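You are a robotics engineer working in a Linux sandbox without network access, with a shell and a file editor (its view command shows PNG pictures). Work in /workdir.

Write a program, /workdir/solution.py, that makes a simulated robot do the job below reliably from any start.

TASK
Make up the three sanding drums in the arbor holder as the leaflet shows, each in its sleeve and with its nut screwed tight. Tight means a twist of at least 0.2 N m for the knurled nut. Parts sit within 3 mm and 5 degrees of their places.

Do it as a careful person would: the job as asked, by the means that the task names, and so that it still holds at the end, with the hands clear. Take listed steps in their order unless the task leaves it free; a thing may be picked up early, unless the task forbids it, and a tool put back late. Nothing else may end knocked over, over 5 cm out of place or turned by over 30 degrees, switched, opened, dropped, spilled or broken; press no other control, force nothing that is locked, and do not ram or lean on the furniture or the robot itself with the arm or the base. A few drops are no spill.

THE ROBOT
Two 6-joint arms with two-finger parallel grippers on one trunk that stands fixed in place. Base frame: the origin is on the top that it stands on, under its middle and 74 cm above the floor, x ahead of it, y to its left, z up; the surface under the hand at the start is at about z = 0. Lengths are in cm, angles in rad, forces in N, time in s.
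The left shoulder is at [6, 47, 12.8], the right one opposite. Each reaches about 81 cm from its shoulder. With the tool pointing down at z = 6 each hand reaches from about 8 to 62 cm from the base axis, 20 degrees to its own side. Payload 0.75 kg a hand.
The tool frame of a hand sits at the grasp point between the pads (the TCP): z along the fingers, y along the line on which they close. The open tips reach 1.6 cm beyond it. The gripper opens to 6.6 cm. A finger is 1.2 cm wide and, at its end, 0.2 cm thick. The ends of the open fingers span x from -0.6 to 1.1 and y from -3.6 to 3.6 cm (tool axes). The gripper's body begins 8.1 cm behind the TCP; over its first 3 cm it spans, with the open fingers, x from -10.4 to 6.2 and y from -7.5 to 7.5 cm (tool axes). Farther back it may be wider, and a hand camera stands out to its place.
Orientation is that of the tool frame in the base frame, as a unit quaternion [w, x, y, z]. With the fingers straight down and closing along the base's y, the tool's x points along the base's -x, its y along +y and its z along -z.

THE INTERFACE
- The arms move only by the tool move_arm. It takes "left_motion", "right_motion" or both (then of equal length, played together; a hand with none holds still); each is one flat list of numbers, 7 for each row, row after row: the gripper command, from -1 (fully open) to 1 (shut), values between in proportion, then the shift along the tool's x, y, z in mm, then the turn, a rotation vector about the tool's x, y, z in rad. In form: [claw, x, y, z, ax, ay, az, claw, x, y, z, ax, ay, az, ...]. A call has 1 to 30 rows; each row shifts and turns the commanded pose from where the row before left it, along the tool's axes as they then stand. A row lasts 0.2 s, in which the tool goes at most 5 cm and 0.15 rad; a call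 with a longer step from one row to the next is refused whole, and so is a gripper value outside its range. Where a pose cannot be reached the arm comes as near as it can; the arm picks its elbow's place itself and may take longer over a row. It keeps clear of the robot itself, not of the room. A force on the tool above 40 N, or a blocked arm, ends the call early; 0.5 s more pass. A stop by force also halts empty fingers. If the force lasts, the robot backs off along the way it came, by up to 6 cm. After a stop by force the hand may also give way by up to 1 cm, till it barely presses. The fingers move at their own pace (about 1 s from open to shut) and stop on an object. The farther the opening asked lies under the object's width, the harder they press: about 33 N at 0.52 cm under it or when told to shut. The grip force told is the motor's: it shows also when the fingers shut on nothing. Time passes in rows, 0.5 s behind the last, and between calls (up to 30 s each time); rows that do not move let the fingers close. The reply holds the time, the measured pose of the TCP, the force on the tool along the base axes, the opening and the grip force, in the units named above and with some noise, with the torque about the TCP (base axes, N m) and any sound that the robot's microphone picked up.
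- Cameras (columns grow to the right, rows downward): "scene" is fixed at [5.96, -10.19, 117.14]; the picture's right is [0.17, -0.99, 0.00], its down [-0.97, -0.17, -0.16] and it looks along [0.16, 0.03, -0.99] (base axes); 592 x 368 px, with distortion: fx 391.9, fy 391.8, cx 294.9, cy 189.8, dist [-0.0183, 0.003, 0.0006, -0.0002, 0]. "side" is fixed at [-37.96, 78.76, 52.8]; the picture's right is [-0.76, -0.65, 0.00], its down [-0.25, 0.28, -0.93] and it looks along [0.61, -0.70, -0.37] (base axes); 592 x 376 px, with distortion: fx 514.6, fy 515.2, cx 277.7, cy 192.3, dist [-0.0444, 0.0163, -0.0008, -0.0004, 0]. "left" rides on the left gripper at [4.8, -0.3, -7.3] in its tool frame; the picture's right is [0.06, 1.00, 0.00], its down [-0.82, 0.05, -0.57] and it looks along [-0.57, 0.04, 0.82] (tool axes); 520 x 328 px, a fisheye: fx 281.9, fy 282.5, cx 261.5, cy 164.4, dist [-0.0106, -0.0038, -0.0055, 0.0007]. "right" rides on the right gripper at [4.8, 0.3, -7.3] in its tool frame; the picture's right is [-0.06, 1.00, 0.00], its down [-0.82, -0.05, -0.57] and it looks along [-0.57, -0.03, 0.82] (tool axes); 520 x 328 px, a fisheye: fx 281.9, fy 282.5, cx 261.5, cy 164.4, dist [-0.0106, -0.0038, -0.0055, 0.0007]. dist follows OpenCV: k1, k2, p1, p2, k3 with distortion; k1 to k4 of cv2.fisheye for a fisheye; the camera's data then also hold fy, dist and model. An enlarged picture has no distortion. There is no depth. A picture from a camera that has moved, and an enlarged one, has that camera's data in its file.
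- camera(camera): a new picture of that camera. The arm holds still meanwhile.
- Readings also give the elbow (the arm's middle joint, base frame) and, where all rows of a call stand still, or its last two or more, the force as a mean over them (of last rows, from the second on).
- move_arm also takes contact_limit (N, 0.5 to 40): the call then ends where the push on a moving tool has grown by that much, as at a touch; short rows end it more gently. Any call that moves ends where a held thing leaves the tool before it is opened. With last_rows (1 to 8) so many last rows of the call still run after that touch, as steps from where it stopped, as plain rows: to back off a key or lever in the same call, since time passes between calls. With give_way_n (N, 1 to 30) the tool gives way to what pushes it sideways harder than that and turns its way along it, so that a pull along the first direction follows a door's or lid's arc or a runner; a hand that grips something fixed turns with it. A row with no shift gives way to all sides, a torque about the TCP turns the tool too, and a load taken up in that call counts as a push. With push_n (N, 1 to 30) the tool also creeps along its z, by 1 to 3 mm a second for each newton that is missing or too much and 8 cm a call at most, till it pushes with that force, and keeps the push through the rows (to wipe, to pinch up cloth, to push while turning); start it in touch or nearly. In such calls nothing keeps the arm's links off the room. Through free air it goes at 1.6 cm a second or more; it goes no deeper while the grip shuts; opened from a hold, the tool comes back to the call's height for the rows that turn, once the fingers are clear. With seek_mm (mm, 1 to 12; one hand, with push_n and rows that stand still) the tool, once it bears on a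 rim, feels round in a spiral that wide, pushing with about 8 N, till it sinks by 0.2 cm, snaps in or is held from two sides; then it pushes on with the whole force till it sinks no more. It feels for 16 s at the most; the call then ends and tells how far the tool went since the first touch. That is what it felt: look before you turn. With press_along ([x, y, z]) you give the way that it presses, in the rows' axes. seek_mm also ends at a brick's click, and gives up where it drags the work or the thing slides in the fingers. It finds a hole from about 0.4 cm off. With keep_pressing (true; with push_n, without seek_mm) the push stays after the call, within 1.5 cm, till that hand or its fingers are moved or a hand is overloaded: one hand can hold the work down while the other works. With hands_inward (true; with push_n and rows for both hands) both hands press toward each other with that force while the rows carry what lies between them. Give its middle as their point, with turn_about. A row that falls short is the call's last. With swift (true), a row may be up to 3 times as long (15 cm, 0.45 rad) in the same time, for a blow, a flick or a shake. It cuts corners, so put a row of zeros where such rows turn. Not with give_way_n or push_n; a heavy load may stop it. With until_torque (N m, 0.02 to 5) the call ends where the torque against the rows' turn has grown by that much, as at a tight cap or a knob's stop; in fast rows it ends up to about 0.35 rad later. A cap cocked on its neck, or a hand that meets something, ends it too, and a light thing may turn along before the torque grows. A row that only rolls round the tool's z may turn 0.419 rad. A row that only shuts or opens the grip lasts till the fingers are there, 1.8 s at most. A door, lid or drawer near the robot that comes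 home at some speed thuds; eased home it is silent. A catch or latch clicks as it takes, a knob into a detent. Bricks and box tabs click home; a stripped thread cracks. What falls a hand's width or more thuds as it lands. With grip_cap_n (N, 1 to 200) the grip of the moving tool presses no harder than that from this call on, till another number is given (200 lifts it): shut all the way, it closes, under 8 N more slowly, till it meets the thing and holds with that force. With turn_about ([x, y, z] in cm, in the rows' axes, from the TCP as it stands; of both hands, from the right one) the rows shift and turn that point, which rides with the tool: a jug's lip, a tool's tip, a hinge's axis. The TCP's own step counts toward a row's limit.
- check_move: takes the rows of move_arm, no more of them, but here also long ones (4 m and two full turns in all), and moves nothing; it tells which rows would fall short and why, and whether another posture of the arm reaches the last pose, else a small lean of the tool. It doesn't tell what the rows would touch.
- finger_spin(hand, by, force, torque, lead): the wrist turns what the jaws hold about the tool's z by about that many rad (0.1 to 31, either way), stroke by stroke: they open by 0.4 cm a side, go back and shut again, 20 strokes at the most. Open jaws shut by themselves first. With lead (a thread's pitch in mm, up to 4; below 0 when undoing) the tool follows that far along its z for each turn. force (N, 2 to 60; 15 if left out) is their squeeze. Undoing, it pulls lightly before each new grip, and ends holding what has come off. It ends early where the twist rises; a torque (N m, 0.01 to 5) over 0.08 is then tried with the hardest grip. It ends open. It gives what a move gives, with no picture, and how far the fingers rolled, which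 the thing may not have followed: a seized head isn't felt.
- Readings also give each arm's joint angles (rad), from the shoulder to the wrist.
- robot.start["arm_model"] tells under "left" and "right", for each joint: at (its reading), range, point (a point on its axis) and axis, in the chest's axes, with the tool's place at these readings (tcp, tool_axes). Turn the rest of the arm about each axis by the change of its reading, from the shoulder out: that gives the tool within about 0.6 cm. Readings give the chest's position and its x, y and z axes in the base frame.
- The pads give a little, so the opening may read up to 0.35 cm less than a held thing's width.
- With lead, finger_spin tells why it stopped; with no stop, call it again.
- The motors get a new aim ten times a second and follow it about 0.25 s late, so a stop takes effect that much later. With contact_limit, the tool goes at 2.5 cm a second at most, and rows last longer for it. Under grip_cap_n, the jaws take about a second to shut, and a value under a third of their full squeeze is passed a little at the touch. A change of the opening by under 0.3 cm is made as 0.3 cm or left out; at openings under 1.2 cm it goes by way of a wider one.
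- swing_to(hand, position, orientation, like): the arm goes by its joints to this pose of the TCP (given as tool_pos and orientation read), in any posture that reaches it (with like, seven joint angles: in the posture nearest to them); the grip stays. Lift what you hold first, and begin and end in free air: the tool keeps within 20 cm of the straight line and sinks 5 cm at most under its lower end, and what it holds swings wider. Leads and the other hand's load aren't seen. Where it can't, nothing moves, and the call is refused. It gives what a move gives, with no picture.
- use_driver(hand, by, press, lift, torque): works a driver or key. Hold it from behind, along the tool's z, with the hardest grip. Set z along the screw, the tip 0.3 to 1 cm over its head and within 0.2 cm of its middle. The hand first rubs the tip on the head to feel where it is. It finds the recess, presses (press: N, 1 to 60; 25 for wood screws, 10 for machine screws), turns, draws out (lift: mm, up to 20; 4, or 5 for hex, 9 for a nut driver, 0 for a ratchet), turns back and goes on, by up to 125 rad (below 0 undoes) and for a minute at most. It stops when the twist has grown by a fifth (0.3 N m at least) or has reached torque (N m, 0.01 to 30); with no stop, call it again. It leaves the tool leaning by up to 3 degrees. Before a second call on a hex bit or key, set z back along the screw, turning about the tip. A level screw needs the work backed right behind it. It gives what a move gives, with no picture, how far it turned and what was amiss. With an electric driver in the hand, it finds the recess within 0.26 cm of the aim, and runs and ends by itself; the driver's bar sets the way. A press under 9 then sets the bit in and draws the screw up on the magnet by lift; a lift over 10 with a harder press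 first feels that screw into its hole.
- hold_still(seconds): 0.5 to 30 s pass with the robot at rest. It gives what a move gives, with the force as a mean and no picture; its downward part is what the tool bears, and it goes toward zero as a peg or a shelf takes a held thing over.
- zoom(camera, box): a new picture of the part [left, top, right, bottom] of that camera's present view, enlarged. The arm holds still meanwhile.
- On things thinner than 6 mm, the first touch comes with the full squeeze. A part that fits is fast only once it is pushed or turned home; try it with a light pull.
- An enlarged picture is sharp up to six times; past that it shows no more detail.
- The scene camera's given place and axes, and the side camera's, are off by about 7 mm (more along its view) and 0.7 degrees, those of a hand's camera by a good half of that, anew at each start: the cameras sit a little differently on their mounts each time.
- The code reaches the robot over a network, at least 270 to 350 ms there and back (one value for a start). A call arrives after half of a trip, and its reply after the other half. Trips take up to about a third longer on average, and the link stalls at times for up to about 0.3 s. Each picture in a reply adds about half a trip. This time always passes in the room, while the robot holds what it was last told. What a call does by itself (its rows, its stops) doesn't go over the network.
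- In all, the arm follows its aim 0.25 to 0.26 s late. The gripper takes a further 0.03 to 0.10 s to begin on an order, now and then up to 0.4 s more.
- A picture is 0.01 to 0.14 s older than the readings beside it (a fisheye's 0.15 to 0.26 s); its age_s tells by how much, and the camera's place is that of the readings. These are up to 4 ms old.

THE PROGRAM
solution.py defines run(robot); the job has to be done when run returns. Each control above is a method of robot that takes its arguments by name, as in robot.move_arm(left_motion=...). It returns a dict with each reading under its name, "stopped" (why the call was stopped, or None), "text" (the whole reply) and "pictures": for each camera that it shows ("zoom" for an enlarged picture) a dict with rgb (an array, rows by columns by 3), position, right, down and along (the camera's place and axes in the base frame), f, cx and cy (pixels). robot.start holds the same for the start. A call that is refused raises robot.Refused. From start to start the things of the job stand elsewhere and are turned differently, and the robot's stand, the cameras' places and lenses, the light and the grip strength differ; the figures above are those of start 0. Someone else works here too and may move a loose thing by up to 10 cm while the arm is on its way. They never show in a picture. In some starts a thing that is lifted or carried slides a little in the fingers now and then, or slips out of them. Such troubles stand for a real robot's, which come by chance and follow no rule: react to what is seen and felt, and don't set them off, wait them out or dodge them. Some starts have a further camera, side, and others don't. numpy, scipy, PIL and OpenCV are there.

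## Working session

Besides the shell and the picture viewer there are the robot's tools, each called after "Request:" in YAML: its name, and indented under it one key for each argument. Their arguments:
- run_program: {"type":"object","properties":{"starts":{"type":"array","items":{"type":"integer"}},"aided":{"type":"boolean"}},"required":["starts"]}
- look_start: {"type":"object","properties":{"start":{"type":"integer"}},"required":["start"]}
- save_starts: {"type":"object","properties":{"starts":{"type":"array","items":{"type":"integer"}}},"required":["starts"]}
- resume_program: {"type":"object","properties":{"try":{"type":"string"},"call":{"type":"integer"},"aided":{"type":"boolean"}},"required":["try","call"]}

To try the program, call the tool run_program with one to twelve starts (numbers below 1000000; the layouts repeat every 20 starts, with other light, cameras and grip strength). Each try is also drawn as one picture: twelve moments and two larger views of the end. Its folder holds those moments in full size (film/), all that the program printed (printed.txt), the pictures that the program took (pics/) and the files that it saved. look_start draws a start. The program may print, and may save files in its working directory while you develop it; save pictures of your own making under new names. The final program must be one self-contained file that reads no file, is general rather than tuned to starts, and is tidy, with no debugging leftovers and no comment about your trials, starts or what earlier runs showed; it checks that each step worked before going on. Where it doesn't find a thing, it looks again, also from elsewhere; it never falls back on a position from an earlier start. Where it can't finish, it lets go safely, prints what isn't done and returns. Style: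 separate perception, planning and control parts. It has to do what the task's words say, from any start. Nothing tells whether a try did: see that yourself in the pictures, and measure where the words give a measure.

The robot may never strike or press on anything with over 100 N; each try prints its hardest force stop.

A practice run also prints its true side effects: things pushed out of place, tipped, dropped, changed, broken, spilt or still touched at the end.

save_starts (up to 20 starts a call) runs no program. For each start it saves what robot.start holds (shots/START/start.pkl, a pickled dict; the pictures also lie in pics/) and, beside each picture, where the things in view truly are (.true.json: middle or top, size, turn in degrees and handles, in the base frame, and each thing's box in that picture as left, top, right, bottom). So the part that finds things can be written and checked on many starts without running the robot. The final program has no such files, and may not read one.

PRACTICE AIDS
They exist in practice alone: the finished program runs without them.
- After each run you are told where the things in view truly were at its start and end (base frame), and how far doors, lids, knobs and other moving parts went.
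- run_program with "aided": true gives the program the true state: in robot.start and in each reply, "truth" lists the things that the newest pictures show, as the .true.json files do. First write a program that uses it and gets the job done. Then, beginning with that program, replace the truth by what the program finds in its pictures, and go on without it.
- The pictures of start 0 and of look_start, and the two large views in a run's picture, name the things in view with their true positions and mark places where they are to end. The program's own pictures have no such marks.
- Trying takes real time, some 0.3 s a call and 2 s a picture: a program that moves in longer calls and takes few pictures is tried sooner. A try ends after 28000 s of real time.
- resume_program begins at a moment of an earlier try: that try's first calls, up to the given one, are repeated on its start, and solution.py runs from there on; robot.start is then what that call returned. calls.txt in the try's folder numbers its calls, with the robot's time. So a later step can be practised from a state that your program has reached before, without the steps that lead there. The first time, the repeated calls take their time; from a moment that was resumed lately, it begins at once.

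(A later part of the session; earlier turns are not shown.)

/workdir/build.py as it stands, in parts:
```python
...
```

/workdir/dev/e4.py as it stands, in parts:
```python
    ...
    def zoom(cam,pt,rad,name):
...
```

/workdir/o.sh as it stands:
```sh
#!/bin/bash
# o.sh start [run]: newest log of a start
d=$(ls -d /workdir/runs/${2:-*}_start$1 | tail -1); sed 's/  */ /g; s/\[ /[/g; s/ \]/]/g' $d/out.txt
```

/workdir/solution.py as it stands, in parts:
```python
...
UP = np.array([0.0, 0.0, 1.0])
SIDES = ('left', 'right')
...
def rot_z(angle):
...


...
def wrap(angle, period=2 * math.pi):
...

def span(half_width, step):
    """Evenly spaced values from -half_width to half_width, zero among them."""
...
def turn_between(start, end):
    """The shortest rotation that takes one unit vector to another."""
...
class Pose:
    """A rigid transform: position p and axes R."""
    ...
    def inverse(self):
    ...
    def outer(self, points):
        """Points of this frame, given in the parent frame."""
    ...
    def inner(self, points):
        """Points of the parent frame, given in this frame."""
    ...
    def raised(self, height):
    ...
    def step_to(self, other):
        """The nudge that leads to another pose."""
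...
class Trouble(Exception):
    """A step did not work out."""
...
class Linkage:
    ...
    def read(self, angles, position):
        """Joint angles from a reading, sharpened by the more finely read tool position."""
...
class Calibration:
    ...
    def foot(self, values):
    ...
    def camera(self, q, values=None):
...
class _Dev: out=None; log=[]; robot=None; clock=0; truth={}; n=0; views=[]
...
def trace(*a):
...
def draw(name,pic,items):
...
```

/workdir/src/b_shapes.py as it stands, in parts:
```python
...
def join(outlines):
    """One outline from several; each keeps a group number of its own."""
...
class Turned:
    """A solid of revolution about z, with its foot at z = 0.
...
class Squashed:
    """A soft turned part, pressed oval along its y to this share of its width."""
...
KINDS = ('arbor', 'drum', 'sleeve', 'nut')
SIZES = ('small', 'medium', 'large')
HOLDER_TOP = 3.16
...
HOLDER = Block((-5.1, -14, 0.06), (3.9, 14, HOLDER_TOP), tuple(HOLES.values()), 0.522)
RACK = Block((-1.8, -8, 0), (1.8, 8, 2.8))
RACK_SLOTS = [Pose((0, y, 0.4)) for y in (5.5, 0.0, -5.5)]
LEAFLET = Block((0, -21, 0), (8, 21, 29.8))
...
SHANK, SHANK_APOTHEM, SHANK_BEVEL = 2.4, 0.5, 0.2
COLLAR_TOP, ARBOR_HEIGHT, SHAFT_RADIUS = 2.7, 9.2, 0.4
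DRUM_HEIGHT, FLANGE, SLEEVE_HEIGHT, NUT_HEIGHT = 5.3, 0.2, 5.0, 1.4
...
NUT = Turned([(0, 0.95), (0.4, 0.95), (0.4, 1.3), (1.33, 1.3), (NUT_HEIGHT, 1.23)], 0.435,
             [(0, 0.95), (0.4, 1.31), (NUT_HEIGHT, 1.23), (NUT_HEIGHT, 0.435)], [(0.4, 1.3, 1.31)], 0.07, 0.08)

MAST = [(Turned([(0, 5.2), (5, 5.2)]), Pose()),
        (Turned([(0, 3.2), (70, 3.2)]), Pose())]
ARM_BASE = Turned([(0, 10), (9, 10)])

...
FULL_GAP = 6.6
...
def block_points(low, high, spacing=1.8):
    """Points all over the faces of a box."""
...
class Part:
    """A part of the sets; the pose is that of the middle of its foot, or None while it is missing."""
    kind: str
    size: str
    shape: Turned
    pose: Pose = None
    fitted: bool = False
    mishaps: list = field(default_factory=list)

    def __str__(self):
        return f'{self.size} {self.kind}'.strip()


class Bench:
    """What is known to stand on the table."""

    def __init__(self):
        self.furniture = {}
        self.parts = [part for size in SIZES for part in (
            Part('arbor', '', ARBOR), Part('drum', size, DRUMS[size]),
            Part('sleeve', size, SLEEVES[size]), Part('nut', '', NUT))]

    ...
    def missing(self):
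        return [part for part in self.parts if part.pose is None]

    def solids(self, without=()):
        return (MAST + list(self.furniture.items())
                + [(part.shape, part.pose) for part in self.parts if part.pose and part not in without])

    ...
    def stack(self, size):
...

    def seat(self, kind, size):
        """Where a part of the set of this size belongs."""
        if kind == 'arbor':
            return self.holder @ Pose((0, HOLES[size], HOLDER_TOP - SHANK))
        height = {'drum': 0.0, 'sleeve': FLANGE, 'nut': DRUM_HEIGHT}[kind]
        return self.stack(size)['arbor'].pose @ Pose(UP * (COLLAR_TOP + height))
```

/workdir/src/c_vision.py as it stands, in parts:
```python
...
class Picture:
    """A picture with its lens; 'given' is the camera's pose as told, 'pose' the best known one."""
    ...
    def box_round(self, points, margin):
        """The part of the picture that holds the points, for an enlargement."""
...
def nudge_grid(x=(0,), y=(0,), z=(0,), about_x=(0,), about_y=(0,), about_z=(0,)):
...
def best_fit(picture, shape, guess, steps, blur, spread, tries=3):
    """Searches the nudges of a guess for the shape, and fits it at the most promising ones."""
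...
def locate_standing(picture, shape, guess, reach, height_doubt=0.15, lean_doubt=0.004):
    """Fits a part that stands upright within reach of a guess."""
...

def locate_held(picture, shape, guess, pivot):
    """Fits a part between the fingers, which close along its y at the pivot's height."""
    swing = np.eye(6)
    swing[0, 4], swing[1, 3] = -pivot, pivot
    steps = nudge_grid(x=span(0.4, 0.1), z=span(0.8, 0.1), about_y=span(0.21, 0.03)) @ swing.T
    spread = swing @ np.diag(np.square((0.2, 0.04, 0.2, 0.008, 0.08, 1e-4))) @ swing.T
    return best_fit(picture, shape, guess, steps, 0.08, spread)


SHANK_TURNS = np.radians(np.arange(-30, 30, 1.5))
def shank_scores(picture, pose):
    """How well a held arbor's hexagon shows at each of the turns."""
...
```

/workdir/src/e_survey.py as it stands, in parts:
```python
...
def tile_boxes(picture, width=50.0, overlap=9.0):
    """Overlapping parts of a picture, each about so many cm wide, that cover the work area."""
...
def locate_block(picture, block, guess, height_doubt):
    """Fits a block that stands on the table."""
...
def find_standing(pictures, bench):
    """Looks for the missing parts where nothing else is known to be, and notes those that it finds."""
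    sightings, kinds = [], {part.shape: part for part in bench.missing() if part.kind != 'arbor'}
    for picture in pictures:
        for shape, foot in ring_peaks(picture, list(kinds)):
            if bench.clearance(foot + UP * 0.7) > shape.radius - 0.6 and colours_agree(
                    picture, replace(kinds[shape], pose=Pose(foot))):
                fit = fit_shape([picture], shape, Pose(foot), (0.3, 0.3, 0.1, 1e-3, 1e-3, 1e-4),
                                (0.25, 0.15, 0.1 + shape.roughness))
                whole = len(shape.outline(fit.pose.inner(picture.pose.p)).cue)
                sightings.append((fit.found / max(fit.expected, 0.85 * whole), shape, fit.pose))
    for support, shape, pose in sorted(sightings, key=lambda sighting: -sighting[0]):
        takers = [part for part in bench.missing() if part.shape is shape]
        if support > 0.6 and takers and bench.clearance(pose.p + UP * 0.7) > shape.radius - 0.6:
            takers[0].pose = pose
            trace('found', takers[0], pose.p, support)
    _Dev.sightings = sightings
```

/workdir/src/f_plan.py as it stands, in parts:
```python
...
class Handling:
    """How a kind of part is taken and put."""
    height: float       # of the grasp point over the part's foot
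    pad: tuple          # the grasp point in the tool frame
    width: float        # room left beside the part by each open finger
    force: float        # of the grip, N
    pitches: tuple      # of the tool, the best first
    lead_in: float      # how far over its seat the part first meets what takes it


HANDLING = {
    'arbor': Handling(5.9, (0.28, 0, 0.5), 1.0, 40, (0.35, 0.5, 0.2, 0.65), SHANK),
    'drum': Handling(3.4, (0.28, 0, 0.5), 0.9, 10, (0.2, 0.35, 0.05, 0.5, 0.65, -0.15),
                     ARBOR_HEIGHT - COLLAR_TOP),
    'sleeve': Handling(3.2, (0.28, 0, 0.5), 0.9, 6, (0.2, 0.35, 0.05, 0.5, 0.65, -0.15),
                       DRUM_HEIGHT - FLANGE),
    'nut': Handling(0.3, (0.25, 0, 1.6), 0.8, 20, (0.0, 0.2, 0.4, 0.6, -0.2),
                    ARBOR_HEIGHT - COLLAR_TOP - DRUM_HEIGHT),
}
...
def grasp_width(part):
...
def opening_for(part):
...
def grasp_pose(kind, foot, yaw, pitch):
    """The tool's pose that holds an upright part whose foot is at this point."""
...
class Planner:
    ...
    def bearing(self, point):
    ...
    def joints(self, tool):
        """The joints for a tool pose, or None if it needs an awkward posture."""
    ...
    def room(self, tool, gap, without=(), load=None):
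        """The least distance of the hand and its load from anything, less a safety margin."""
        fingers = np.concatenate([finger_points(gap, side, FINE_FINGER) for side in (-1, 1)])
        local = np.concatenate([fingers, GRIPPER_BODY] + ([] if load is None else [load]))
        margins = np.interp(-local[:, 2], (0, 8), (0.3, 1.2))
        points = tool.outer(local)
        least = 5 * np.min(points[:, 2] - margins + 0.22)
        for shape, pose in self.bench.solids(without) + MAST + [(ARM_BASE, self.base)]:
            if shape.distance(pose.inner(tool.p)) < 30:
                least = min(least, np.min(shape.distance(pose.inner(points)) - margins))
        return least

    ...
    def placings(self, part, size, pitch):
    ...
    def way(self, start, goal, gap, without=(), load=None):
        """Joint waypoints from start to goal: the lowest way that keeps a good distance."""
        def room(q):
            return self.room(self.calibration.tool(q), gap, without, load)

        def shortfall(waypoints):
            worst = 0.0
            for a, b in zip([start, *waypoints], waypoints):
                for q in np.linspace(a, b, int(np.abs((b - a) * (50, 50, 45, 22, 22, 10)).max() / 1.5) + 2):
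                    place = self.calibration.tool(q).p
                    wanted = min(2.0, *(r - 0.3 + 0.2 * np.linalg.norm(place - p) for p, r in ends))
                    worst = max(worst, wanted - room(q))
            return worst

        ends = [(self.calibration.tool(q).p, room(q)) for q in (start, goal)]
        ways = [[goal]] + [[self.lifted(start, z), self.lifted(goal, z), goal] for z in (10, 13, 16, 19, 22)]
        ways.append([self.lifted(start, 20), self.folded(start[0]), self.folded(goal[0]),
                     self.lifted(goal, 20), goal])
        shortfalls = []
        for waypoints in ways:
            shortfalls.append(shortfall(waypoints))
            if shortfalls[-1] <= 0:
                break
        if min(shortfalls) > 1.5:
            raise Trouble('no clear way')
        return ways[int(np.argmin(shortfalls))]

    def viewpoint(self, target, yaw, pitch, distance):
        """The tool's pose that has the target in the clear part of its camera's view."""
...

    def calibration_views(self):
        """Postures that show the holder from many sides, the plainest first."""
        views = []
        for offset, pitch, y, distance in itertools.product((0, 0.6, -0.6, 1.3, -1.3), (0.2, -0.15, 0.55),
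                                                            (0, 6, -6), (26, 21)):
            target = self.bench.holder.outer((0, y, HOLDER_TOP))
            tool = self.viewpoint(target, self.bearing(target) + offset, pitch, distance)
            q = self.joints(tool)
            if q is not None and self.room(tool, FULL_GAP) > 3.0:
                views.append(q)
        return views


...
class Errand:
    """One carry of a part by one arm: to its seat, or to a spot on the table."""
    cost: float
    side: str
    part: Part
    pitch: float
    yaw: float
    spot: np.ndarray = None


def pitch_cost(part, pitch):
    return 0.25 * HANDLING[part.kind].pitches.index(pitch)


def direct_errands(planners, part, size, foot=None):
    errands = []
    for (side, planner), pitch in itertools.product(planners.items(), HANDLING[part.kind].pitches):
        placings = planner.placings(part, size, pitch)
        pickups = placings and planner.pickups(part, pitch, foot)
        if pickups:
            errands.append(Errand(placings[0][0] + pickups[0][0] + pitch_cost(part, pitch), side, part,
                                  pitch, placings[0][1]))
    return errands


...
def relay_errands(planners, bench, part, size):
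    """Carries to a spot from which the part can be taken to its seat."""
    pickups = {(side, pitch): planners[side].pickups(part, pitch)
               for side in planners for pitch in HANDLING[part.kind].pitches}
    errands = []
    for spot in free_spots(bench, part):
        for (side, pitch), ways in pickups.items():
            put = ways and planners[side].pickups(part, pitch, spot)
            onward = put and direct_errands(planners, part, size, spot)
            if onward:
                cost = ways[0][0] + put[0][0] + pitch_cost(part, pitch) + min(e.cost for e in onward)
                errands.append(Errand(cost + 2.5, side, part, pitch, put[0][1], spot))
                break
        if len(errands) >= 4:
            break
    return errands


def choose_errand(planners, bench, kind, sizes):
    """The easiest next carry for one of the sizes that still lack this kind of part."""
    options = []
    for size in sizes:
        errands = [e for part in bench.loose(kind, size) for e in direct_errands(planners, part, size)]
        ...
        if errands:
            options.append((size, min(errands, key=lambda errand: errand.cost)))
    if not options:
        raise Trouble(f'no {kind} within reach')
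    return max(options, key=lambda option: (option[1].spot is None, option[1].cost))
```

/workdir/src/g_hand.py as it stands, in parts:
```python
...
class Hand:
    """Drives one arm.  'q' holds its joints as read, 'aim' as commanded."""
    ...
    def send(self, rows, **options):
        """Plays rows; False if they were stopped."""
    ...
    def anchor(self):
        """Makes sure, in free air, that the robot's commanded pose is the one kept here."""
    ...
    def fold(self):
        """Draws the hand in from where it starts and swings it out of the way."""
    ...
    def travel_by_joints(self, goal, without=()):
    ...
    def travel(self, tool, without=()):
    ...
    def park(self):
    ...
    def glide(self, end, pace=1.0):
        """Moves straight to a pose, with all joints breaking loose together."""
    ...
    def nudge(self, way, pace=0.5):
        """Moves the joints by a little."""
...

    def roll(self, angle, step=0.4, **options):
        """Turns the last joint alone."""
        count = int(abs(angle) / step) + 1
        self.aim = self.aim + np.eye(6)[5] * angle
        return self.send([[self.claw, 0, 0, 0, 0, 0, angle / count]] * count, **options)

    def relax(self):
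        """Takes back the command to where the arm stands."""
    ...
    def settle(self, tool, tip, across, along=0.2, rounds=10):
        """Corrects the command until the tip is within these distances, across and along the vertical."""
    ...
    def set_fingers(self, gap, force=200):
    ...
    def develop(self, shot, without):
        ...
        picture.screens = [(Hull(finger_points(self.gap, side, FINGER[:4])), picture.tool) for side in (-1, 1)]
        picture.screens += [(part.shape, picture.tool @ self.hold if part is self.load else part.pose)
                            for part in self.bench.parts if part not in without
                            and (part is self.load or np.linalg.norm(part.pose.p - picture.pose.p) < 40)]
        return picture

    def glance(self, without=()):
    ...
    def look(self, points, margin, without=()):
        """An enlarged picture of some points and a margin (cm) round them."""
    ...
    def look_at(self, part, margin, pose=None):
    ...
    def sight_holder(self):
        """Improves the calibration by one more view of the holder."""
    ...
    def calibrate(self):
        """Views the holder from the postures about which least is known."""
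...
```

View /workdir/start0/pics/000_scene.png

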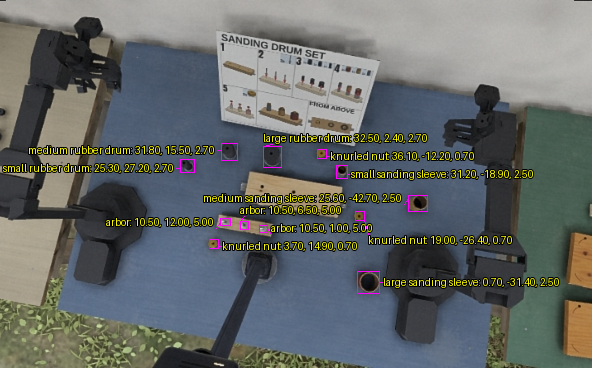

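```bash
cd /workdir && ./o.sh 1 017 | grep -v "lower \[" | sed -n 18,120p | cut -c1-170; ./o.sh 1 017 | grep -n "lower \[" | sed -n 1,45p | cut -c1-120
```

```text
[41 96s] holder 0.079 [0.26 0.12 0.01 0.12 0.01 -0.06] 248 257
[43 100s] holder 0.082 [0.26 0.31 -0.03 0.02 -0.02 0.01] 247 262
[45 104s] holder 0.074 [0.14 -0.37 -0.04 -0.11 0.03 -0.03] 292 336
[47 107s] holder 0.071 [-0.13 0.5 0.41 0.07 0.01 0.02] 273 325
[47 107s] calibration right [0.32 0.3 -0.09] [-0.42 0.25 1.06 0. -0.11 -0.31 -3.6 1.43 -2.15] [0.09 -0.15 0.36] sd [0.41 0.36 0.31]
[49 114s] ===== arbor small left 0.350 None
[52 122s] sight arbor <[25.55 17.01 0.42] tilt 0.1 yaw 0> moved [0.05 0.01 0.02] 421 464
[53 124s] settle 1 [-0.92 -0.9 3.22]
[54 124s] sight arbor <[25.54 17.01 0.4] tilt 0.1 yaw 0> moved [-0.01 -0. -0.02] 378 417
[63 136s] settle 8 [0.31 -0.54 0.21]
[64 138s] gap 0.670 width 0.800
[66 140s] hold arbor [0.2 -0.18 0.61 -0.01 -0.01 0.] 285 300 gap 0.670
[66 140s] turn -3.000 0.752 0.427
[68 144s] hold arbor [-0.01 -0.04 -0.05 -0.07 0.06 0.] 283 295 gap 0.670
[68 144s] turn -3.000 1.180 0.534
[69 144s] holder 0.068 [0.06 -0.01 -0.02 -0.02 -0.01 -0.01] 88 90
[69 144s] settle 0 [-0.19 1.2 1.45]
[78 156s] left 0.099
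[83 162s] seated small arbor [0.52 -0.45 1.21 0.01 -0.14 -0.] 365 402
[83 162s] ===== arbor large right 0.350 None
[88 178s] sight arbor <[25.46 6.08 0.36] tilt 0.2 yaw -0> moved [-0.04 0.08 -0.04] 435 462
[89 180s] settle 1 [-0.34 0.19 2.58]
[90 180s] sight arbor <[25.46 6.07 0.34] tilt 0.2 yaw -0> moved [0. -0.01 -0.02] 405 430
[99 192s] settle 8 [-0.45 0.17 -0.39]
[100 194s] gap 0.670 width 0.800
[102 196s] hold arbor [0.36 0.36 1.24 0.09 -0.28 -0.] 296 304 gap 0.670
[102 196s] turn 25.500 0.795 0.407
[104 200s] hold arbor [0.07 0.03 0. 0.02 -0.04 -0.] 280 304 gap 0.670
[104 200s] turn 25.500 1.061 0.571
[105 200s] holder 0.068 [-0.21 -0.01 -0.07 0.03 0.01 0.02] 172 172
[106 202s] settle 1 [-0.67 0.24 1.66]
[116 213s] left 0.055
[121 220s] seated large arbor [0.47 1. 1. 0.06 0. -0.] 375 413
[121 220s] ===== arbor medium left 0.350 None
[126 232s] sight arbor <[25.55 11.48 0.38] tilt 0.1 yaw 0> moved [0.05 -0.02 -0.02] 419 463
[127 234s] settle 1 [-0.56 -0.38 0.32]
[128 234s] sight arbor <[25.57 11.49 0.41] tilt 0.1 yaw 0> moved [0.02 0.02 0.03] 381 422
[131 239s] settle 2 [-0.66 -0. -1.15]
[132 241s] gap 0.670 width 0.800
[134 243s] hold arbor [0.5 -0.32 0.63 -0.2 -0.21 -0.] 279 296 gap 0.670
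[134 243s] turn 18.000 0.726 0.333
[136 247s] hold arbor [0.02 0. -0. 0. -0.04 0.] 271 296 gap 0.670
[136 247s] turn 18.000 0.980 0.462
[137 247s] holder 0.070 [0.02 0.05 -0.31 0.07 -0.01 0.03] 139 147
[143 255s] settle 6 [0.76 -1.12 0.17]
[152 265s] left 0.080
[157 272s] seated medium arbor [0.56 -0.12 0.22 0.08 0.07 -0.] 373 415
[157 272s] ===== drum medium left 0.200 None
[160 278s] sight medium drum <[40.41 26.44 -0.] tilt 0.1 yaw 0> moved [0.01 0.04 -0.] 399 474
[161 279s] settle 1 [-0.69 -0.66 0.86]
[162 279s] sight medium drum <[40.4 26.44 0.04] tilt 0.2 yaw 0> moved [-0.02 0.01 0.04] 388 469
[170 290s] settle 7 [-0.64 0.14 -0.3]
[171 292s] gap 3.580 width 3.800
[173 294s] hold medium drum [0.13 -0.34 0.11 -0.13 0.02 -0.] 346 399 gap 3.580
[175 299s] hold medium drum [-0.01 0.02 -0.01 0.02 0.01 -0.] 362 399 gap 3.580
[176 299s] holder 0.067 [-0.02 -0. 0.11 0. -0.01 -0.07] 59 59
[178 303s] settle 2 [-0.39 0.75 0.04]
[192 321s] left -0.013
[197 326s] seated medium drum [-0.41 0.35 0.26 -0.06 -0.17 -0.] 403 452
[197 326s] ===== drum small left 0.200 None
[200 333s] sight small drum <[54.95 28.58 0.04] tilt 0.1 yaw -0> moved [0.05 -0.02 0.04] 322 360
[201 334s] settle 1 [-1.09 -0.49 2.15]
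[202 334s] sight small drum <[54.99 28.59 0.03] tilt 0.1 yaw -0> moved [0.04 0. -0.01] 317 360
[206 340s] settle 3 [-0.21 -0.23 -0.9]
[207 343s] gap 2.270 width 2.500
[209 345s] hold small drum [0.9 -0.28 0.92 -0.03 -0.43 -0.] 227 285 gap 2.270
[211 350s] hold small drum [-0.01 0.01 0.05 -0.01 -0.05 -0.] 243 284 gap 2.270
[212 350s] holder 0.067 [-0.1 0.13 0.13 0.02 -0.02 -0.04] 73 73
[215 355s] settle 3 [-0.53 1.05 -2.02]
[230 373s] left -0.044
[235 378s] seated small drum [-0.22 1.07 -0.51 0.01 0.04 0.] 265 322
[235 378s] ===== drum large right 0.200 None
[241 395s] sight large drum <[11.48 10.87 -0.01] tilt 0.2 yaw -0> moved [-0.02 0.07 -0.01] 493 546
[242 397s] settle 1 [-1.16 0.7 -1.32]
[243 397s] sight large drum <[11.48 10.88 -0.01] tilt 0.2 yaw -0> moved [0. 0.01 0.] 478 534
[248 404s] settle 4 [-0.38 0.09 -0.84]
[249 407s] gap 4.770 width 5.000
[251 409s] hold large drum [0.44 0.3 0.44 -0. -0.09 -0.] 424 491 gap 4.770
[253 415s] hold large drum [-0.02 -0. -0.03 0.01 0.04 -0.] 421 491 gap 4.770
[254 415s] holder 0.067 [-0.16 0.03 0.02 -0. -0.01 0.05] 72 72
[255 417s] settle 1 [-0.13 -1.41 1.12]
[273 438s] left -0.126
[278 444s] seated large drum [-1.22 -0.48 -0.26 0.06 -0.02 -0.] 441 530
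[278 444s] ===== sleeve small right 0.350 None
[281 450s] sight small sleeve <[11.81 -21.16 0.02] tilt 0.1 yaw -0> moved [0.01 0.14 0.02] 247 264
[282 452s] settle 1 [0.43 0.66 0.3]
[283 452s] sight small sleeve <[11.81 -21.19 0.03] tilt 0.1 yaw -0> moved [-0. -0.03 0.01] 258 264
[285 456s] settle 1 [-0.4 -0.06 -0.25]
[286 458s] gap 2.880 width 2.994
[288 460s] hold small sleeve [1.04 0.21 0.4 -0.01 -0.29 0.] 193 210 gap 2.880
[290 467s] hold small sleeve [-0.1 0.02 0.03 0.02 0.05 -0.] 194 210 gap 2.880
[291 467s] holder 0.077 [0.11 0.32 0.27 0.03 0. 0.] 43 51
[294 471s] settle 3 [0.41 0.39 -1.13]
[315 496s] left -0.108
[320 502s] seated small sleeve [0.05 0.25 -1.34 0.01 0.23 0.] 187 189
[320 502s] ===== sleeve medium right 0.350 None
[323 506s] sight medium sleeve <[50.97 -4.66 -0.03] tilt 0.1 yaw 0> moved [-0.03 -0.06 -0.03] 334 345
[326 510s] settle 3 [0.45 0.21 -0.27]
[327 510s] sight medium sleeve <[50.94 -4.66 -0.06] tilt 0.1 yaw -0> moved [-0.02 -0. -0.03] 333 345
[333 519s] settle 5 [-0.66 0.24 -0.98]
[334 521s] gap 4.160 width 4.294
[336 523s] hold medium sleeve [-0.08 0.15 0.29 -0.03 -0.03 0.] 280 316 gap 4.160
[338 527s] hold medium sleeve [0.04 0.02 0.01 0.04 -0.04 -0.] 272 314 gap 4.160
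35:[70 147s] lower [0.01 1.29 6.05] F [0.5 -0.8 0.7]
36:[71 148s] lower [-0.39 0.48 3.4] F [0.6 0.4 1.2]
37:[72 150s] lower [-1.39 0.89 0.1] F [-1.3 2.1 1.2]
38:[73 151s] lower [-0.2 -0.34 -2.99] F [0.5 -0.9 1.2]
39:[74 152s] lower [-0.22 -0.48 -5.05] F [0.6 -0.2 2.]
40:[75 153s] lower [-0.33 -0.34 -13.22] F [1.6 0.2 0.9]
41:[76 154s] lower [-0.24 -0.59 -22.91] F [0.1 0.3 3.6]
42:[77 155s] lower [0.06 -0.87 -23.] F [-1.7 1.7 7.7]
43:[78 156s] lower [0.09 -1. -23.01] F [-2.1 3.3 11.2]
58:[107 204s] lower [-0.57 -2.75 3.48] F [-0.7 -0.3 0.4]
59:[108 205s] lower [-0.72 -2.75 0.72] F [-1.1 -3.1 3.3]
60:[109 206s] lower [0.51 0.62 -3.04] F [0.5 -0.1 1.4]
61:[110 207s] lower [0.22 0.63 -5.86] F [0.5 -0.1 1.1]
62:[111 208s] lower [0.1 0.79 -14.82] F [0.6 0.4 1.5]
63:[112 209s] lower [-0.13 0.73 -17.8] F [1. -0.4 1.1]
64:[113 210s] lower [0.04 0.87 -21.02] F [0.8 -0.1 0.3]
65:[114 211s] lower [-0.08 0.93 -22.53] F [0.9 -0.4 1.9]
66:[115 212s] lower [0.15 1.09 -23.34] F [-1.3 -0.9 7.9]
67:[116 213s] lower [0.27 1.22 -23.45] F [-1.6 -1.4 10.4]
82:[144 257s] lower [0.03 1.06 6.16] F [0.7 -1.3 0.5]
83:[145 258s] lower [-0.05 0.94 2.66] F [0.6 -1. 1.1]
84:[146 259s] lower [0.1 -0.48 -0.29] F [1.3 -0.8 1.1]
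85:[147 260s] lower [0.07 0.22 -3.67] F [-0.3 -1.2 1.]
86:[148 261s] lower [0.45 -0.52 -6.58] F [0. -0.2 2.2]
87:[149 262s] lower [0.05 -0.48 -16.45] F [1.3 -0.1 1.1]
88:[150 263s] lower [0.08 -0.37 -19.97] F [1.4 -1.3 1.8]
89:[151 264s] lower [0.18 -0.41 -23.16] F [1.2 -3.1 6.1]
90:[152 265s] lower [0.85 -1.04 -23.2] F [-0.5 -1.3 10.4]
103:[179 304s] lower [-0.19 1.78 0.73] F [1.2 -2.3 1.5]
104:[180 305s] lower [-0.76 2.49 -4.15] F [5. -8.3 -0.3]
105:[181 307s] lower [-1.7 3.32 -13.65] F [4.7 -7.8 1.2]
106:[182 309s] lower [-1.98 3.69 -21.75] F [3.6 -4.2 1.2]
107:[183 310s] lower [-2.04 2.98 -31.63] F [4.8 -8.3 1.7]
108:[184 312s] lower [-2. 2.46 -38.82] F [1.9 -4.1 1.7]
109:[185 313s] lower [-1.61 2.07 -45.01] F [1.3 -2.8 1.9]
110:[186 314s] lower [-1.47 1.5 -51.37] F [1.7 -2.8 1.5]
111:[187 316s] lower [-1.12 1.26 -58.68] F [0.4 -2.3 2.]
112:[188 316s] lower [-1.05 1.42 -61.57] F [1.5 -2.5 1.4]
113:[189 318s] lower [-1.11 1.3 -64.39] F [0. -0.3 4.3]
114:[190 319s] lower [-0.98 1.13 -64.49] F [0.3 -1. 4.2]
115:[191 320s] lower [-0.34 0.12 -65.03] F [-0.2 -0.9 5.2]
116:[192 321s] lower [-0.32 -0.16 -65.13] F [0.3 0.9 9.1]
129:[216 356s] lower [-0.21 1.94 6.14] F [1.3 -0.8 1.8]
130:[217 357s] lower [-0.92 1.8 3.56] F [1.2 -1.1 0.8]
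131:[218 358s] lower [0.19 1.35 0.04] F [0.3 -0.4 0.8]
```

```bash
cd /workdir && cp -r src src_old1 && python3 - <<'EOF'
import re
def sub(path, old, new, count=1):
    s=open(path).read(); assert old in s,(path,old); open(path,'w').write(s.replace(old,new,count))
b='src/b_shapes.py'
sub(b,'''MAST = [(Turned([(0, 5.2), (5, 5.2)]), Pose()),
        (Turned([(0, 3.2), (70, 3.2)]), Pose())]
''','''THREAD_LEAD = 0.125

MAST = (Turned([(0, 5.2), (5, 5.2)]), Turned([(0, 3.2), (70, 3.2)]))
''')
sub(b,'''    fitted: bool = False
    mishaps: list = field(default_factory=list)

    def __str__(self):
        return f'{self.size} {self.kind}'.strip()
''','''    fitted: bool = False
    tight: bool = False
    last_place: tuple = (0.0, 0.0, 0.0)
    mishaps: list = field(default_factory=list)

    def __str__(self):
        return f'{self.size} {self.kind}'.strip()

    def lose(self, place):
        self.pose, self.last_place, self.fitted = None, place, False
        if self.kind in ('arbor', 'nut'):
            self.size = ''
''')
sub(b,'''        self.furniture = {}
''','''        self.furniture, self.mast = {}, Pose()
''')
sub(b,'''        return (MAST + list(self.furniture.items())
''','''        return ([(shape, self.mast) for shape in MAST] + list(self.furniture.items())
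''')
sub(b,'''        return [part for part in self.parts
                if part.kind == kind and part.size in ('', size) and not part.fitted]
''','''        return [part for part in self.parts
                if part.kind == kind and part.size in ('', size) and part.pose and not part.fitted]
''')
sub(b,'''    def seat(self, kind, size):''','''    def lacking(self, kind):
        """The sizes whose sets still lack this kind of part."""
        return [size for size in SIZES if kind not in self.stack(size)]

    def seat(self, kind, size):''')
sub('src/e_survey.py','    _Dev.sightings = sightings\n','')
c='src/c_vision.py'
sub(c,'''def locate_held(picture, shape, guess, pivot):
    """Fits a part between the fingers, which close along its y at the pivot's height."""
    swing = np.eye(6)
    swing[0, 4], swing[1, 3] = -pivot, pivot
    steps = nudge_grid(x=span(0.4, 0.1), z=span(0.8, 0.1), about_y=span(0.21, 0.03)) @ swing.T
    spread = swing @ np.diag(np.square((0.2, 0.04, 0.2, 0.008, 0.08, 1e-4))) @ swing.T
    return best_fit(picture, shape, guess, steps, 0.08, spread)
''','''def locate_held(picture, shape, guess, pivot, width):
    """Fits a part between the fingers, which close along its y at the pivot's height.

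    width: 1 for a search round the guess, more for a part that may have slid far.
    """
    step = 0.1 * math.sqrt(width)
    steps = nudge_grid(x=span(0.4 * width, step), z=span(0.8 * width, step), about_y=span(0.21 * width, 0.3 * step))
    steps[:, 0] -= pivot * np.sin(steps[:, 4])
    steps[:, 2] += pivot * (1 - np.cos(steps[:, 4]))
    swing = np.eye(6)
    swing[0, 4], swing[1, 3] = -pivot, pivot
    doubt = (0.2 * width, 0.04, 0.2 * width, 0.008, 0.08 * width, 1e-4)
    return best_fit(picture, shape, guess, steps, 0.8 * step, swing @ np.diag(np.square(doubt)) @ swing.T)
''')
f='src/f_plan.py'
sub(f,"self.bench.solids(without) + MAST + [(ARM_BASE, self.base)]","self.bench.solids(without) + [(ARM_BASE, self.base)]")
sub(f,"ways = [[goal]] + [[self.lifted","ways = [[self.lifted")
sub(f,'''    side: str
    part: Part
    pitch: float
    yaw: float
    spot: np.ndarray = None


def pitch_cost(part, pitch):
    return 0.25 * HANDLING[part.kind].pitches.index(pitch)
''','''    side: str
    part: Part
    size: str
    pitch: float
    yaw: float
    spot: np.ndarray = None


def grip_cost(part, side, pitch):
    """The dislike of a way to hold the part, the greater the more often it went wrong."""
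    return 0.25 * HANDLING[part.kind].pitches.index(pitch) + 0.6 * part.mishaps.count((side, pitch))
''')
sub(f,'''            errands.append(Errand(placings[0][0] + pickups[0][0] + pitch_cost(part, pitch), side, part,
                                  pitch, placings[0][1]))''','''            cost = placings[0][0] + pickups[0][0] + grip_cost(part, side, pitch)
            errands.append(Errand(cost, side, part, size, pitch, placings[0][1]))''')
sub(f,"pitch_cost(part, pitch) + min(e.cost","grip_cost(part, side, pitch) + min(e.cost")
sub(f,"Errand(cost + 2.5, side, part, pitch, put","Errand(cost + 2.5, side, part, size, pitch, put")
sub(f,'''def choose_errand(planners, bench, kind, sizes):
    """The easiest next carry for one of the sizes that still lack this kind of part."""
    options = []
    for size in sizes:''','''def choose_errand(planners, bench, kind):
    """The next carry of this kind of part: the easiest one for the set that is hardest to serve."""
    options = []
    for size in bench.lacking(kind):''')
sub(f,"options.append((size, min(errands, key=lambda errand: errand.cost)))","options.append(min(errands, key=lambda errand: errand.cost))")
sub(f,'''    return max(options, key=lambda option: (option[1].spot is None, option[1].cost))''','''    return max(options, key=lambda errand: (errand.spot is None, errand.cost))


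def search_targets(bench):
    """Places all over the table to look at, those nearest to where a part was lost first."""
    places = np.array([(x, y, 1.0) for x in range(2, 60, 11) for y in range(-48, 49, 12)])
    places = places[bench.furniture[LEAFLET].inner(places)[:, 0] < 5]
    lost = np.array([part.last_place for part in bench.missing()])
    order = np.argsort(np.linalg.norm(places[:, None, :2] - lost[:, :2], axis=-1).min(axis=1))
    return [place * (1, 1, 0) + UP for place in lost if np.any(place)] + list(places[order])''')
sub(f,'''    def calibration_views(self):''','''    def lookout(self, target):
        """A posture that shows a place on the table from well above, or None."""
        for distance, pitch, offset in itertools.product((26, 22), (0.0, -0.3, 0.3, 0.6), (0, 0.7, -0.7, 1.4, -1.4)):
            tool = self.viewpoint(target, self.bearing(target) + offset, pitch, distance)
            q = self.joints(tool)
            if q is not None and self.room(tool, FULL_GAP) > 2.5:
                return q
        return None

    def calibration_views(self):''')
g='src/g_hand.py'
sub(g,'''        picture.screens += [(part.shape, picture.tool @ self.hold if part is self.load else part.pose)
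                            for part in self.bench.parts if part not in without
                            and (part is self.load or np.linalg.norm(part.pose.p - picture.pose.p) < 40)]
''','''        for part in self.bench.parts:
            pose = picture.tool @ self.hold if part is self.load else part.pose
            if pose and part not in without and np.linalg.norm(pose.p - picture.pose.p) < 40:
                picture.screens.append((part.shape, pose))
''')
sub(g,'''        return self.send([[self.claw, 0, 0, 0, 0, 0, angle / count]] * count, **options)
''','''        if not self.send([[self.claw, 0, 0, 0, 0, 0, angle / count]] * count):
            raise Trouble(f'the {self.side} wrist was stopped')
''')
sub(g,"def roll(self, angle, step=0.4, **options):","def roll(self, angle):")
sub(g,"count = int(abs(angle) / step) + 1\n        self.aim = self.aim + np.eye","count = int(abs(angle) / 0.4) + 1\n        self.aim = self.aim + np.eye")
sub(g,'''    def roll(self, angle):''','''    def bear_down(self):
        """Presses lightly on what is under the hand."""
        self.nudge(self.joints(self.pose.raised(-0.2)) - self.q)

    def roll(self, angle):''')
EOF
cat > src/h_job.py <<'EOF'
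# ======================================================================================
# Control: looking for things
# ======================================================================================

class Lookout:
    """Takes the pictures that show what stands on the table."""

    def __init__(self, robot, bench, hands):
        self.robot, self.bench, self.hands = robot, bench, hands
        self.correction = 0.0

    def overhead(self, box=None):
        """A picture of the scene camera, whole or enlarged."""
        if box is None:
            picture = Picture(self.robot.camera(camera='scene')['pictures']['scene'])
        else:
            picture = Picture(self.robot.zoom(camera='scene', box=box)['pictures']['zoom'])
        picture.pose = picture.given.raised(self.correction)
        return picture

    def measure(self, scene, block, guess, height_doubt):
        """The pose of a block that was roughly found, or None if it isn't there."""
        if guess is None:
            return None
        picture = self.overhead(scene.box_round(guess.outer(block_points(block.low, block.high)), 15))
        fit = locate_block(picture, block, guess, height_doubt)
        trace('block', fit.pose, fit.found, fit.expected)
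        draw('block', picture, [(block, fit.pose)])
        return fit.pose if fit.support > 0.4 else None

    def find_furniture(self):
        """Finds the holder, which also tells the height of the table, then the rack and the leaflet."""
        for _ in range(4):
            scene = self.overhead()
            holder = self.measure(scene, HOLDER, find_furniture(scene)[0], 2.0)
            if holder:
                self.correction -= holder.p[2]
                scene.pose = scene.given.raised(self.correction)
                _, rack, leaflet = find_furniture(scene)
                rack = self.measure(scene, RACK, rack, 0.01)
                if rack and leaflet:
                    self.bench.furniture = {HOLDER: holder.raised(-holder.p[2]), RACK: rack, LEAFLET: leaflet}
                    for arbor, slot in zip([p for p in self.bench.parts if p.kind == 'arbor'], RACK_SLOTS):
                        arbor.pose = rack @ slot
                    return
        raise Trouble('the holder, the rack or the leaflet does not show')

    def scan(self):
        """Looks for the missing parts from overhead."""
        find_standing([self.overhead(box) for box in tile_boxes(self.overhead())], self.bench)

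    def inspect(self, target):
        """Looks for the missing parts round one place, with the nearer hand that can."""
        for hand in sorted(self.hands, key=lambda hand: np.linalg.norm(hand.linkage.shoulder - target)):
            posture = hand.planner.lookout(target)
            if posture is not None:
                make_way(self.hands, hand)
                hand.travel_by_joints(posture)
                picture = hand.look(target + block_points((-8, -8, 0), (8, 8, 3), 8), 1.0)
                draw('search', picture, [])
                find_standing([picture], self.bench)
                return

    def search(self):
        """Finds the missing parts: from overhead, and failing that with the hands' cameras."""
        make_way(self.hands, None)
        self.scan()
        for target in search_targets(self.bench) if self.bench.missing() else ():
            self.inspect(target)
            if not self.bench.missing():
                break
        if self.bench.missing():
            raise Trouble(f'the {self.bench.missing()[0]} is nowhere to be seen')


def make_way(hands, worker):
    """Parks all hands but the one that is to work."""
    for hand in hands:
        if hand is not worker:
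            hand.park()


# ======================================================================================
# Control: taking and fitting a part
# ======================================================================================

WRIST_REACH = 2.7


def turned_to(pose, yaw):
    """The same place and axis, turned about that axis to a yaw."""
    return Pose(pose.p, turn_between(UP, pose.R[:, 2]) @ rot_z(yaw))


class Carry:
    """Takes one part with one hand and puts it somewhere."""

    def __init__(self, hand, part, pitch):
        self.hand, self.planner, self.bench = hand, hand.planner, hand.bench
        self.part, self.pitch, self.handling = part, pitch, HANDLING[part.kind]
        self.turn, self.turn_scores = None, 0.0

    def sight(self, reach):
        """Finds the standing part anew with the hand's camera."""
        part = self.part
        picture = self.hand.look_at(part, reach + 0.5)
        fit = locate_standing(picture, part.shape, part.pose, reach, 0.3)
        trace('sight', part, fit.pose, 'moved', fit.pose.p - part.pose.p, fit.found, fit.expected)
        draw('sight', picture, [(part.shape, fit.pose)])
        if fit.support < 0.5:
            part.lose(part.pose.p)
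            raise Trouble(f'the {part} is not where it was')
        part.pose = fit.pose

    def pick(self):
        hand, part = self.hand, self.part
        rise = part.shape.height - self.handling.height + 2.5
        pickups = self.planner.pickups(part, self.pitch)
        if not pickups:
            raise Trouble(f'no way to take the {part}')
        yaw = pickups[0][1]

        def grasp():
            return grasp_pose(part.kind, part.pose.p, yaw, self.pitch)

        hand.travel(grasp().raised(max(rise + 1, 6.5 - self.handling.height)))
        hand.set_fingers(opening_for(part))
        self.sight(2.0)
        hand.settle(grasp().raised(rise), self.handling.pad, 0.15, 0.5)
        self.sight(0.6)
        hand.glide(grasp().raised(0.3))
        hand.settle(grasp(), self.handling.pad, 0.1, 0.15)
        hand.set_fingers(0, self.handling.force)
        trace('gap', hand.gap, 'width', grasp_width(part))
        if not self.holding():
            raise Trouble(f'the fingers missed the {part}')
        hand.load, hand.hold = part, hand.pose.inverse() @ turned_to(part.pose, hand.pose.yaw)
        hand.hold.p[1] = 0.0
        hand.rise(SHANK + 2.0 if part.kind == 'arbor' else 3.0)
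        self.check_hold()

    def holding(self):
        return abs(self.hand.gap - grasp_width(self.part) + 0.1) < 0.45

    def check_hold(self):
        """Measures how the part sits in the fingers."""
        hand, part = self.hand, self.part
        shape = Squashed(part.shape, (hand.gap + 0.075) / grasp_width(part)) if part.kind == 'drum' else part.shape
        for width, enough in ((1.0, 0.65), (2.5, 0.45)):
            picture = hand.look_at(part, 0.8 * width, hand.pose @ hand.hold)
            guess = picture.tool @ hand.hold
            fit = locate_held(picture, shape, guess, max(0.3, self.handling.height - 0.6), width)
            trace('hold', part, guess.step_to(fit.pose) * [10, 10, 10, 57, 57, 57], fit.found, fit.expected, 'gap', hand.gap)
            draw('hold', picture, [(shape, fit.pose)])
            if fit.support > enough:
                break
        else:
            raise Trouble(f'the {part} is not in the fingers as it should be')
        hand.hold = picture.tool.inverse() @ fit.pose
        if part.kind == 'arbor' and fit.pose.p[2] > HOLDER_TOP:
            self.turn_scores = 0.5 * self.turn_scores + shank_scores(picture, fit.pose)
            self.turn = SHANK_TURNS[self.turn_scores.argmax()]
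            trace('   turn', math.degrees(self.turn), self.turn_scores.max(), np.median(self.turn_scores))

    def tool_for(self, seat, yaw):
        """The tool's pose that puts the part on a seat, at a yaw or, for a hexagon, near it."""
        if self.turn is not None:
            yaw += wrap(seat.yaw - yaw - self.turn, math.pi / 3)
        return turned_to(seat, yaw) @ self.hand.hold.inverse()

    def lower(self, goal, entry, force=8.0):
        """Lowers the part until it is seated or bears so hard; gives the height that is left.

        Above the entry height it is steered; below, what it has entered guides it.
        """
        hand, tip = self.hand, self.hand.hold.p
        unloaded, heights = hand.force[2], []
        for _ in range(60):
            miss = hand.miss(goal, tip)
            height, push = miss[2], hand.force[2] - unloaded
            trace('   lower', miss * 10 - (0, 0, entry * 10), 'F', hand.force)
            heights.append(height)
            stuck = len(heights) > 3 and heights[-4] - height < 0.08 and push > 0.4 * force
            if stuck or push > force or height < -0.25:
                break
            here = goal.raised(height)
            guided = height < entry - 0.4
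            step = 0.8 if guided and height > 1.0 and push < 4 else 0.25
            way = hand.joints(here.raised(-step)) - hand.joints(here)
            if not guided and push < 4:
                way += 0.6 * (hand.joints(here) - hand.q)
            hand.nudge(way)
        return height

    def release(self):
        hand = self.hand
        self.part.pose = hand.pose @ hand.hold
        hand.relax()
        hand.set_fingers(opening_for(self.part))
        hand.load = hand.hold = None
        hand.rise(self.part.shape.height - self.handling.height + 3.5)

    def line_up(self, seat, yaw):
        """Brings the part over its seat; gives the tool's pose that will seat it."""
        hand, entry = self.hand, self.handling.lead_in
        hand.travel(self.tool_for(seat, yaw).raised(entry + 2.0))
        self.check_hold()
        hand.sight_holder()
        goal = self.tool_for(seat, yaw)
        hand.settle(goal.raised(entry + 1.6), hand.hold.p, 0.15, 0.4)
        hand.glide(goal.raised(entry + 0.7))
        return goal

    def push_home(self, seat, yaw, goal):
        """Lowers the part onto its seat, also if it slides in the fingers; gives the height that is left."""
        hand, entry = self.hand, self.handling.lead_in
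        for _ in range(3):
            left = self.lower(goal, entry)
            if left > entry - 0.3:
                break
            self.check_hold()
            left = seat.inner((hand.pose @ hand.hold).p)[2]
            trace('left', left)
            if left < self.handling.play:
                break
            goal = self.tool_for(seat, yaw)
        return left

    def fit(self, size, yaw):
        hand, part = self.hand, self.part
        seat = self.bench.seat(part.kind, size)
        for _ in range(5):
            left = self.push_home(seat, yaw, self.line_up(seat, yaw))
            if left < self.handling.play:
                break
            trace('MISSED', left)
            draw('missed', hand.look_at(part, 2.5, hand.pose @ hand.hold), [])
            hand.rise(self.handling.lead_in + 2.5 - left)
        else:
            raise Trouble(f'the {part} does not go in')
        part.size, part.fitted = size, True
        if part.kind == 'nut':
            hand.set_fingers(0)
            hand.roll(WRIST_REACH - hand.aim[5])
        self.release()
        self.check_seat(seat)

    def check_seat(self, seat):
        part = self.part
        guess = seat.raised(max(0.0, seat.inner(part.pose.p)[2]))
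        picture = self.hand.look_at(part, 1.0, guess)
        fit = locate_standing(picture, part.shape, guess, 0.3, 0.15, 0.02)
        trace('seated', part, seat.step_to(fit.pose) * [10, 10, 10, 57, 57, 57], fit.found, fit.expected)
        draw('seated', picture, [(part.shape, fit.pose)])
        if fit.support < 0.4 or seat.inner(fit.pose.p)[2] > self.handling.play + 0.1:
            part.lose(seat.p)
            raise Trouble(f'the {part} is not on its seat')
        part.pose = fit.pose

    def set_down(self, spot, yaw):
        hand = self.hand
        hand.travel(self.tool_for(Pose(spot), yaw).raised(3.0))
        self.check_hold()
        goal = self.tool_for(Pose(spot), yaw)
        hand.glide(goal.raised(1.0))
        self.lower(goal, 0.0)
        self.release()
        self.part.pose = Pose(self.part.pose.p * (1, 1, 0))
        self.sight(0.6)


class Screwing:
    """Runs a nut down its thread by strokes of the wrist, and tightens it."""

    OPENING, TIGHT, ENOUGH = 4.4, 0.32, 0.23

    def __init__(self, hand, nut):
        self.hand, self.nut, self.seat = hand, nut, hand.bench.seat('nut', nut.size)
        self.idle_twist, self.most_twist, self.forced = 0.0, 0.0, 0.0

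    @property
    def height(self):
        return self.seat.inner(self.nut.pose.p)[2]

    def grasp(self, yaw):
        return grasp_pose('nut', self.nut.pose.p + UP * 0.05, yaw, 0.0)

    def wind_back(self):
        """Turns the open hand back, feels the friction of the wrist itself, and measures the nut."""
        hand, nut = self.hand, self.nut
        hand.set_fingers(self.OPENING)
        hand.roll(-WRIST_REACH - 0.15 - hand.aim[5])
        hand.roll(0.15)
        self.idle_twist = hand.twist
        picture = hand.look_at(nut, 1.0)
        fit = locate_standing(picture, NUT, turned_to(nut.pose, 0), 0.25, 0.3, 0.02)
        trace('   nut', self.seat.inner(fit.pose.p) * 10, fit.pose.tilt, fit.support, 'tool', self.seat.inner(hand.pose.p) * 10, 'idle', hand.twist)
        draw('spun', picture, [(NUT, fit.pose)])
        if fit.support < 0.4:
            raise Trouble(f'the {nut} does not show on its arbor')
        nut.pose = fit.pose

    def take_hold(self):
        hand = self.hand
        hand.settle(self.grasp(hand.pose.yaw), HANDLING['nut'].pad, 0.17, 0.17)
        hand.set_fingers(0)
        if abs(hand.gap - 2 * NUT.radius + 0.1) > 0.35:
            raise Trouble(f'the fingers missed the {self.nut}')
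        hand.bear_down()

    def turn(self, angle):
        """Turns the nut; gives the twist that it takes."""
        self.hand.roll(angle)
        twist = self.hand.twist - self.idle_twist
        trace('   roll', self.hand.q[5], 'twist', twist, 'F', self.hand.force, 'gap', self.hand.gap, self.hand.pose.inner(self.nut.pose.p))
        return twist

    def stroke(self):
        """One turn of the wrist, fast while the nut runs free; True once it is tight."""
        hand, twist = self.hand, 0.0
        free_end = min(WRIST_REACH, hand.aim[5] + (self.height - 0.05) / THREAD_LEAD * 2 * math.pi)
        while free_end - hand.aim[5] > 0.1 and twist < 0.1:
            twist = self.turn(min(1.9, free_end - hand.aim[5]))
        while hand.aim[5] < WRIST_REACH - 0.1:
            step = 0.05 if twist > 0.1 else 0.15
            twist = self.turn(step)
            self.most_twist = max(self.most_twist, twist)
            self.forced += step if self.most_twist > 0.15 else 0.0
            if twist > self.TIGHT or (self.forced > 1.1 and self.most_twist > self.ENOUGH):
                return True
        return False

    def run(self, yaw):
        hand, nut = self.hand, self.nut
        hand.travel(self.grasp(yaw).raised(3.5))
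        self.wind_back()
        hand.settle(self.grasp(hand.pose.yaw).raised(2.0), HANDLING['nut'].pad, 0.17, 0.4)
        for _ in range(14):
            self.take_hold()
            tight = self.stroke()
            hand.relax()
            self.wind_back()
            if tight:
                break
        hand.rise(4.5)
        trace('SCREWED', tight, self.most_twist, self.forced, self.height)
        if not tight or self.height > 0.2:
            raise Trouble(f'the {nut} does not screw home')
        nut.tight = True


# ======================================================================================
# Control: the job
# ======================================================================================

class Job:
    """Works through the leaflet's steps, and picks up again after a mishap."""

    PATIENCE = 12

    def __init__(self, robot):
        self.bench = Bench()
        self.hands = {side: Hand(robot, side, self.bench) for side in SIDES}
        self.planners = {side: hand.planner for side, hand in self.hands.items()}
        self.lookout = Lookout(robot, self.bench, list(self.hands.values()))
        self.carry = None

    def prepare(self):
        for hand in self.hands.values():
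            hand.fold()
        self.lookout.find_furniture()
        self.lookout.scan()
        for hand in self.hands.values():
            hand.calibrate()
            hand.park()
        feet = [hand.calibration.foot(hand.calibration.values).p for hand in self.hands.values()]
        self.bench.mast = Pose(np.mean(feet, axis=0) * (1, 1, 0))

    def slack_nuts(self):
        return [part for part in self.bench.parts if part.kind == 'nut' and part.fitted and not part.tight]

    def undone(self):
        return ([f'the {size} {kind} is not fitted' for kind in KINDS for size in self.bench.lacking(kind)]
                + [f'the {nut} is not tight' for nut in self.slack_nuts()])

    def worker(self, side):
        make_way(self.hands.values(), self.hands[side])
        return self.hands[side]

    def fetch(self, kind):
        errand = choose_errand(self.planners, self.bench, kind)
        trace('=====', kind, errand.size, errand.side, errand.pitch, errand.spot, errand.cost)
        self.carry = Carry(self.worker(errand.side), errand.part, errand.pitch)
        self.carry.pick()
        if errand.spot is None:
            self.carry.fit(errand.size, errand.yaw)
        else:
            self.carry.set_down(errand.spot, errand.yaw)
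        self.carry = None

    def tighten(self, nut):
        ways = [(cost, side, yaw) for side, planner in self.planners.items()
                for cost, yaw in planner.placings(nut, nut.size, 0.0)]
        _, side, yaw = min(ways)
        trace('===== tighten', nut, side)
        Screwing(self.worker(side), nut).run(yaw)

    def step(self):
        if self.bench.missing():
            self.lookout.search()
        elif self.slack_nuts():
            self.tighten(self.slack_nuts()[0])
        else:
            self.fetch(next(kind for kind in KINDS if self.bench.lacking(kind)))

    def free_hands(self):
        """Puts down what a hand still holds, and takes both hands up out of the work."""
        carry, self.carry = self.carry, None
        if carry and carry.part.pose:
            carry.part.mishaps.append((carry.hand.side, carry.pitch))
        for hand in self.hands.values():
            if hand.load:
                part = hand.load
                draw('trouble', hand.glance(), [])
                if carry.holding() and not part.fitted:
                    raise Trouble('still holding')
                hand.load = None
                if not part.fitted:
                    part.lose(hand.pose.p)
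            if np.abs(hand.q - hand.home).max() > 0.1:
                hand.relax()
                hand.set_fingers(max(4.4, hand.gap + 1.5))
                hand.rise(max(3.0, 13.0 - hand.pose.p[2]))
                hand.anchor()

    def work(self):
        self.prepare()
        troubles = 0
        while self.undone():
            try:
                self.step()
            except Trouble as trouble:
                troubles += 1
                trace('TROUBLE', trouble)
                if troubles > self.PATIENCE or 'nowhere' in str(trouble):
                    raise
                self.free_hands()


def run(robot):
    job = Job(robot)
    try:
        job.work()
    except Trouble as trouble:
        print(f'Stopped: {trouble}.')
    make_way(job.hands.values(), None)
    print('Not done: ' + ', '.join(job.undone()) if job.undone() else 'The three sanding drums are made up.')
EOF
python3 - <<'EOF'
def sub(path, old, new, count=1):
    s=open(path).read(); assert old in s,(path,old); open(path,'w').write(s.replace(old,new,count))
f='/workdir/src/f_plan.py'
sub(f,"    lead_in: float      # how far over its seat the part first meets what takes it\n","    lead_in: float      # how far over its seat the part first meets what takes it\n    play: float = 0.25  # how far over its seat it may be let go\n")
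sub(f,"ARBOR_HEIGHT - COLLAR_TOP - DRUM_HEIGHT),","ARBOR_HEIGHT - COLLAR_TOP - DRUM_HEIGHT, 0.95),")
EOF
python3 build.py dev && python3 -c "import ast;ast.parse(open('/workdir/solution.py').read())" && python3 -m pyflakes solution.py 2>/dev/null | head
```

```text
2001 lines
```

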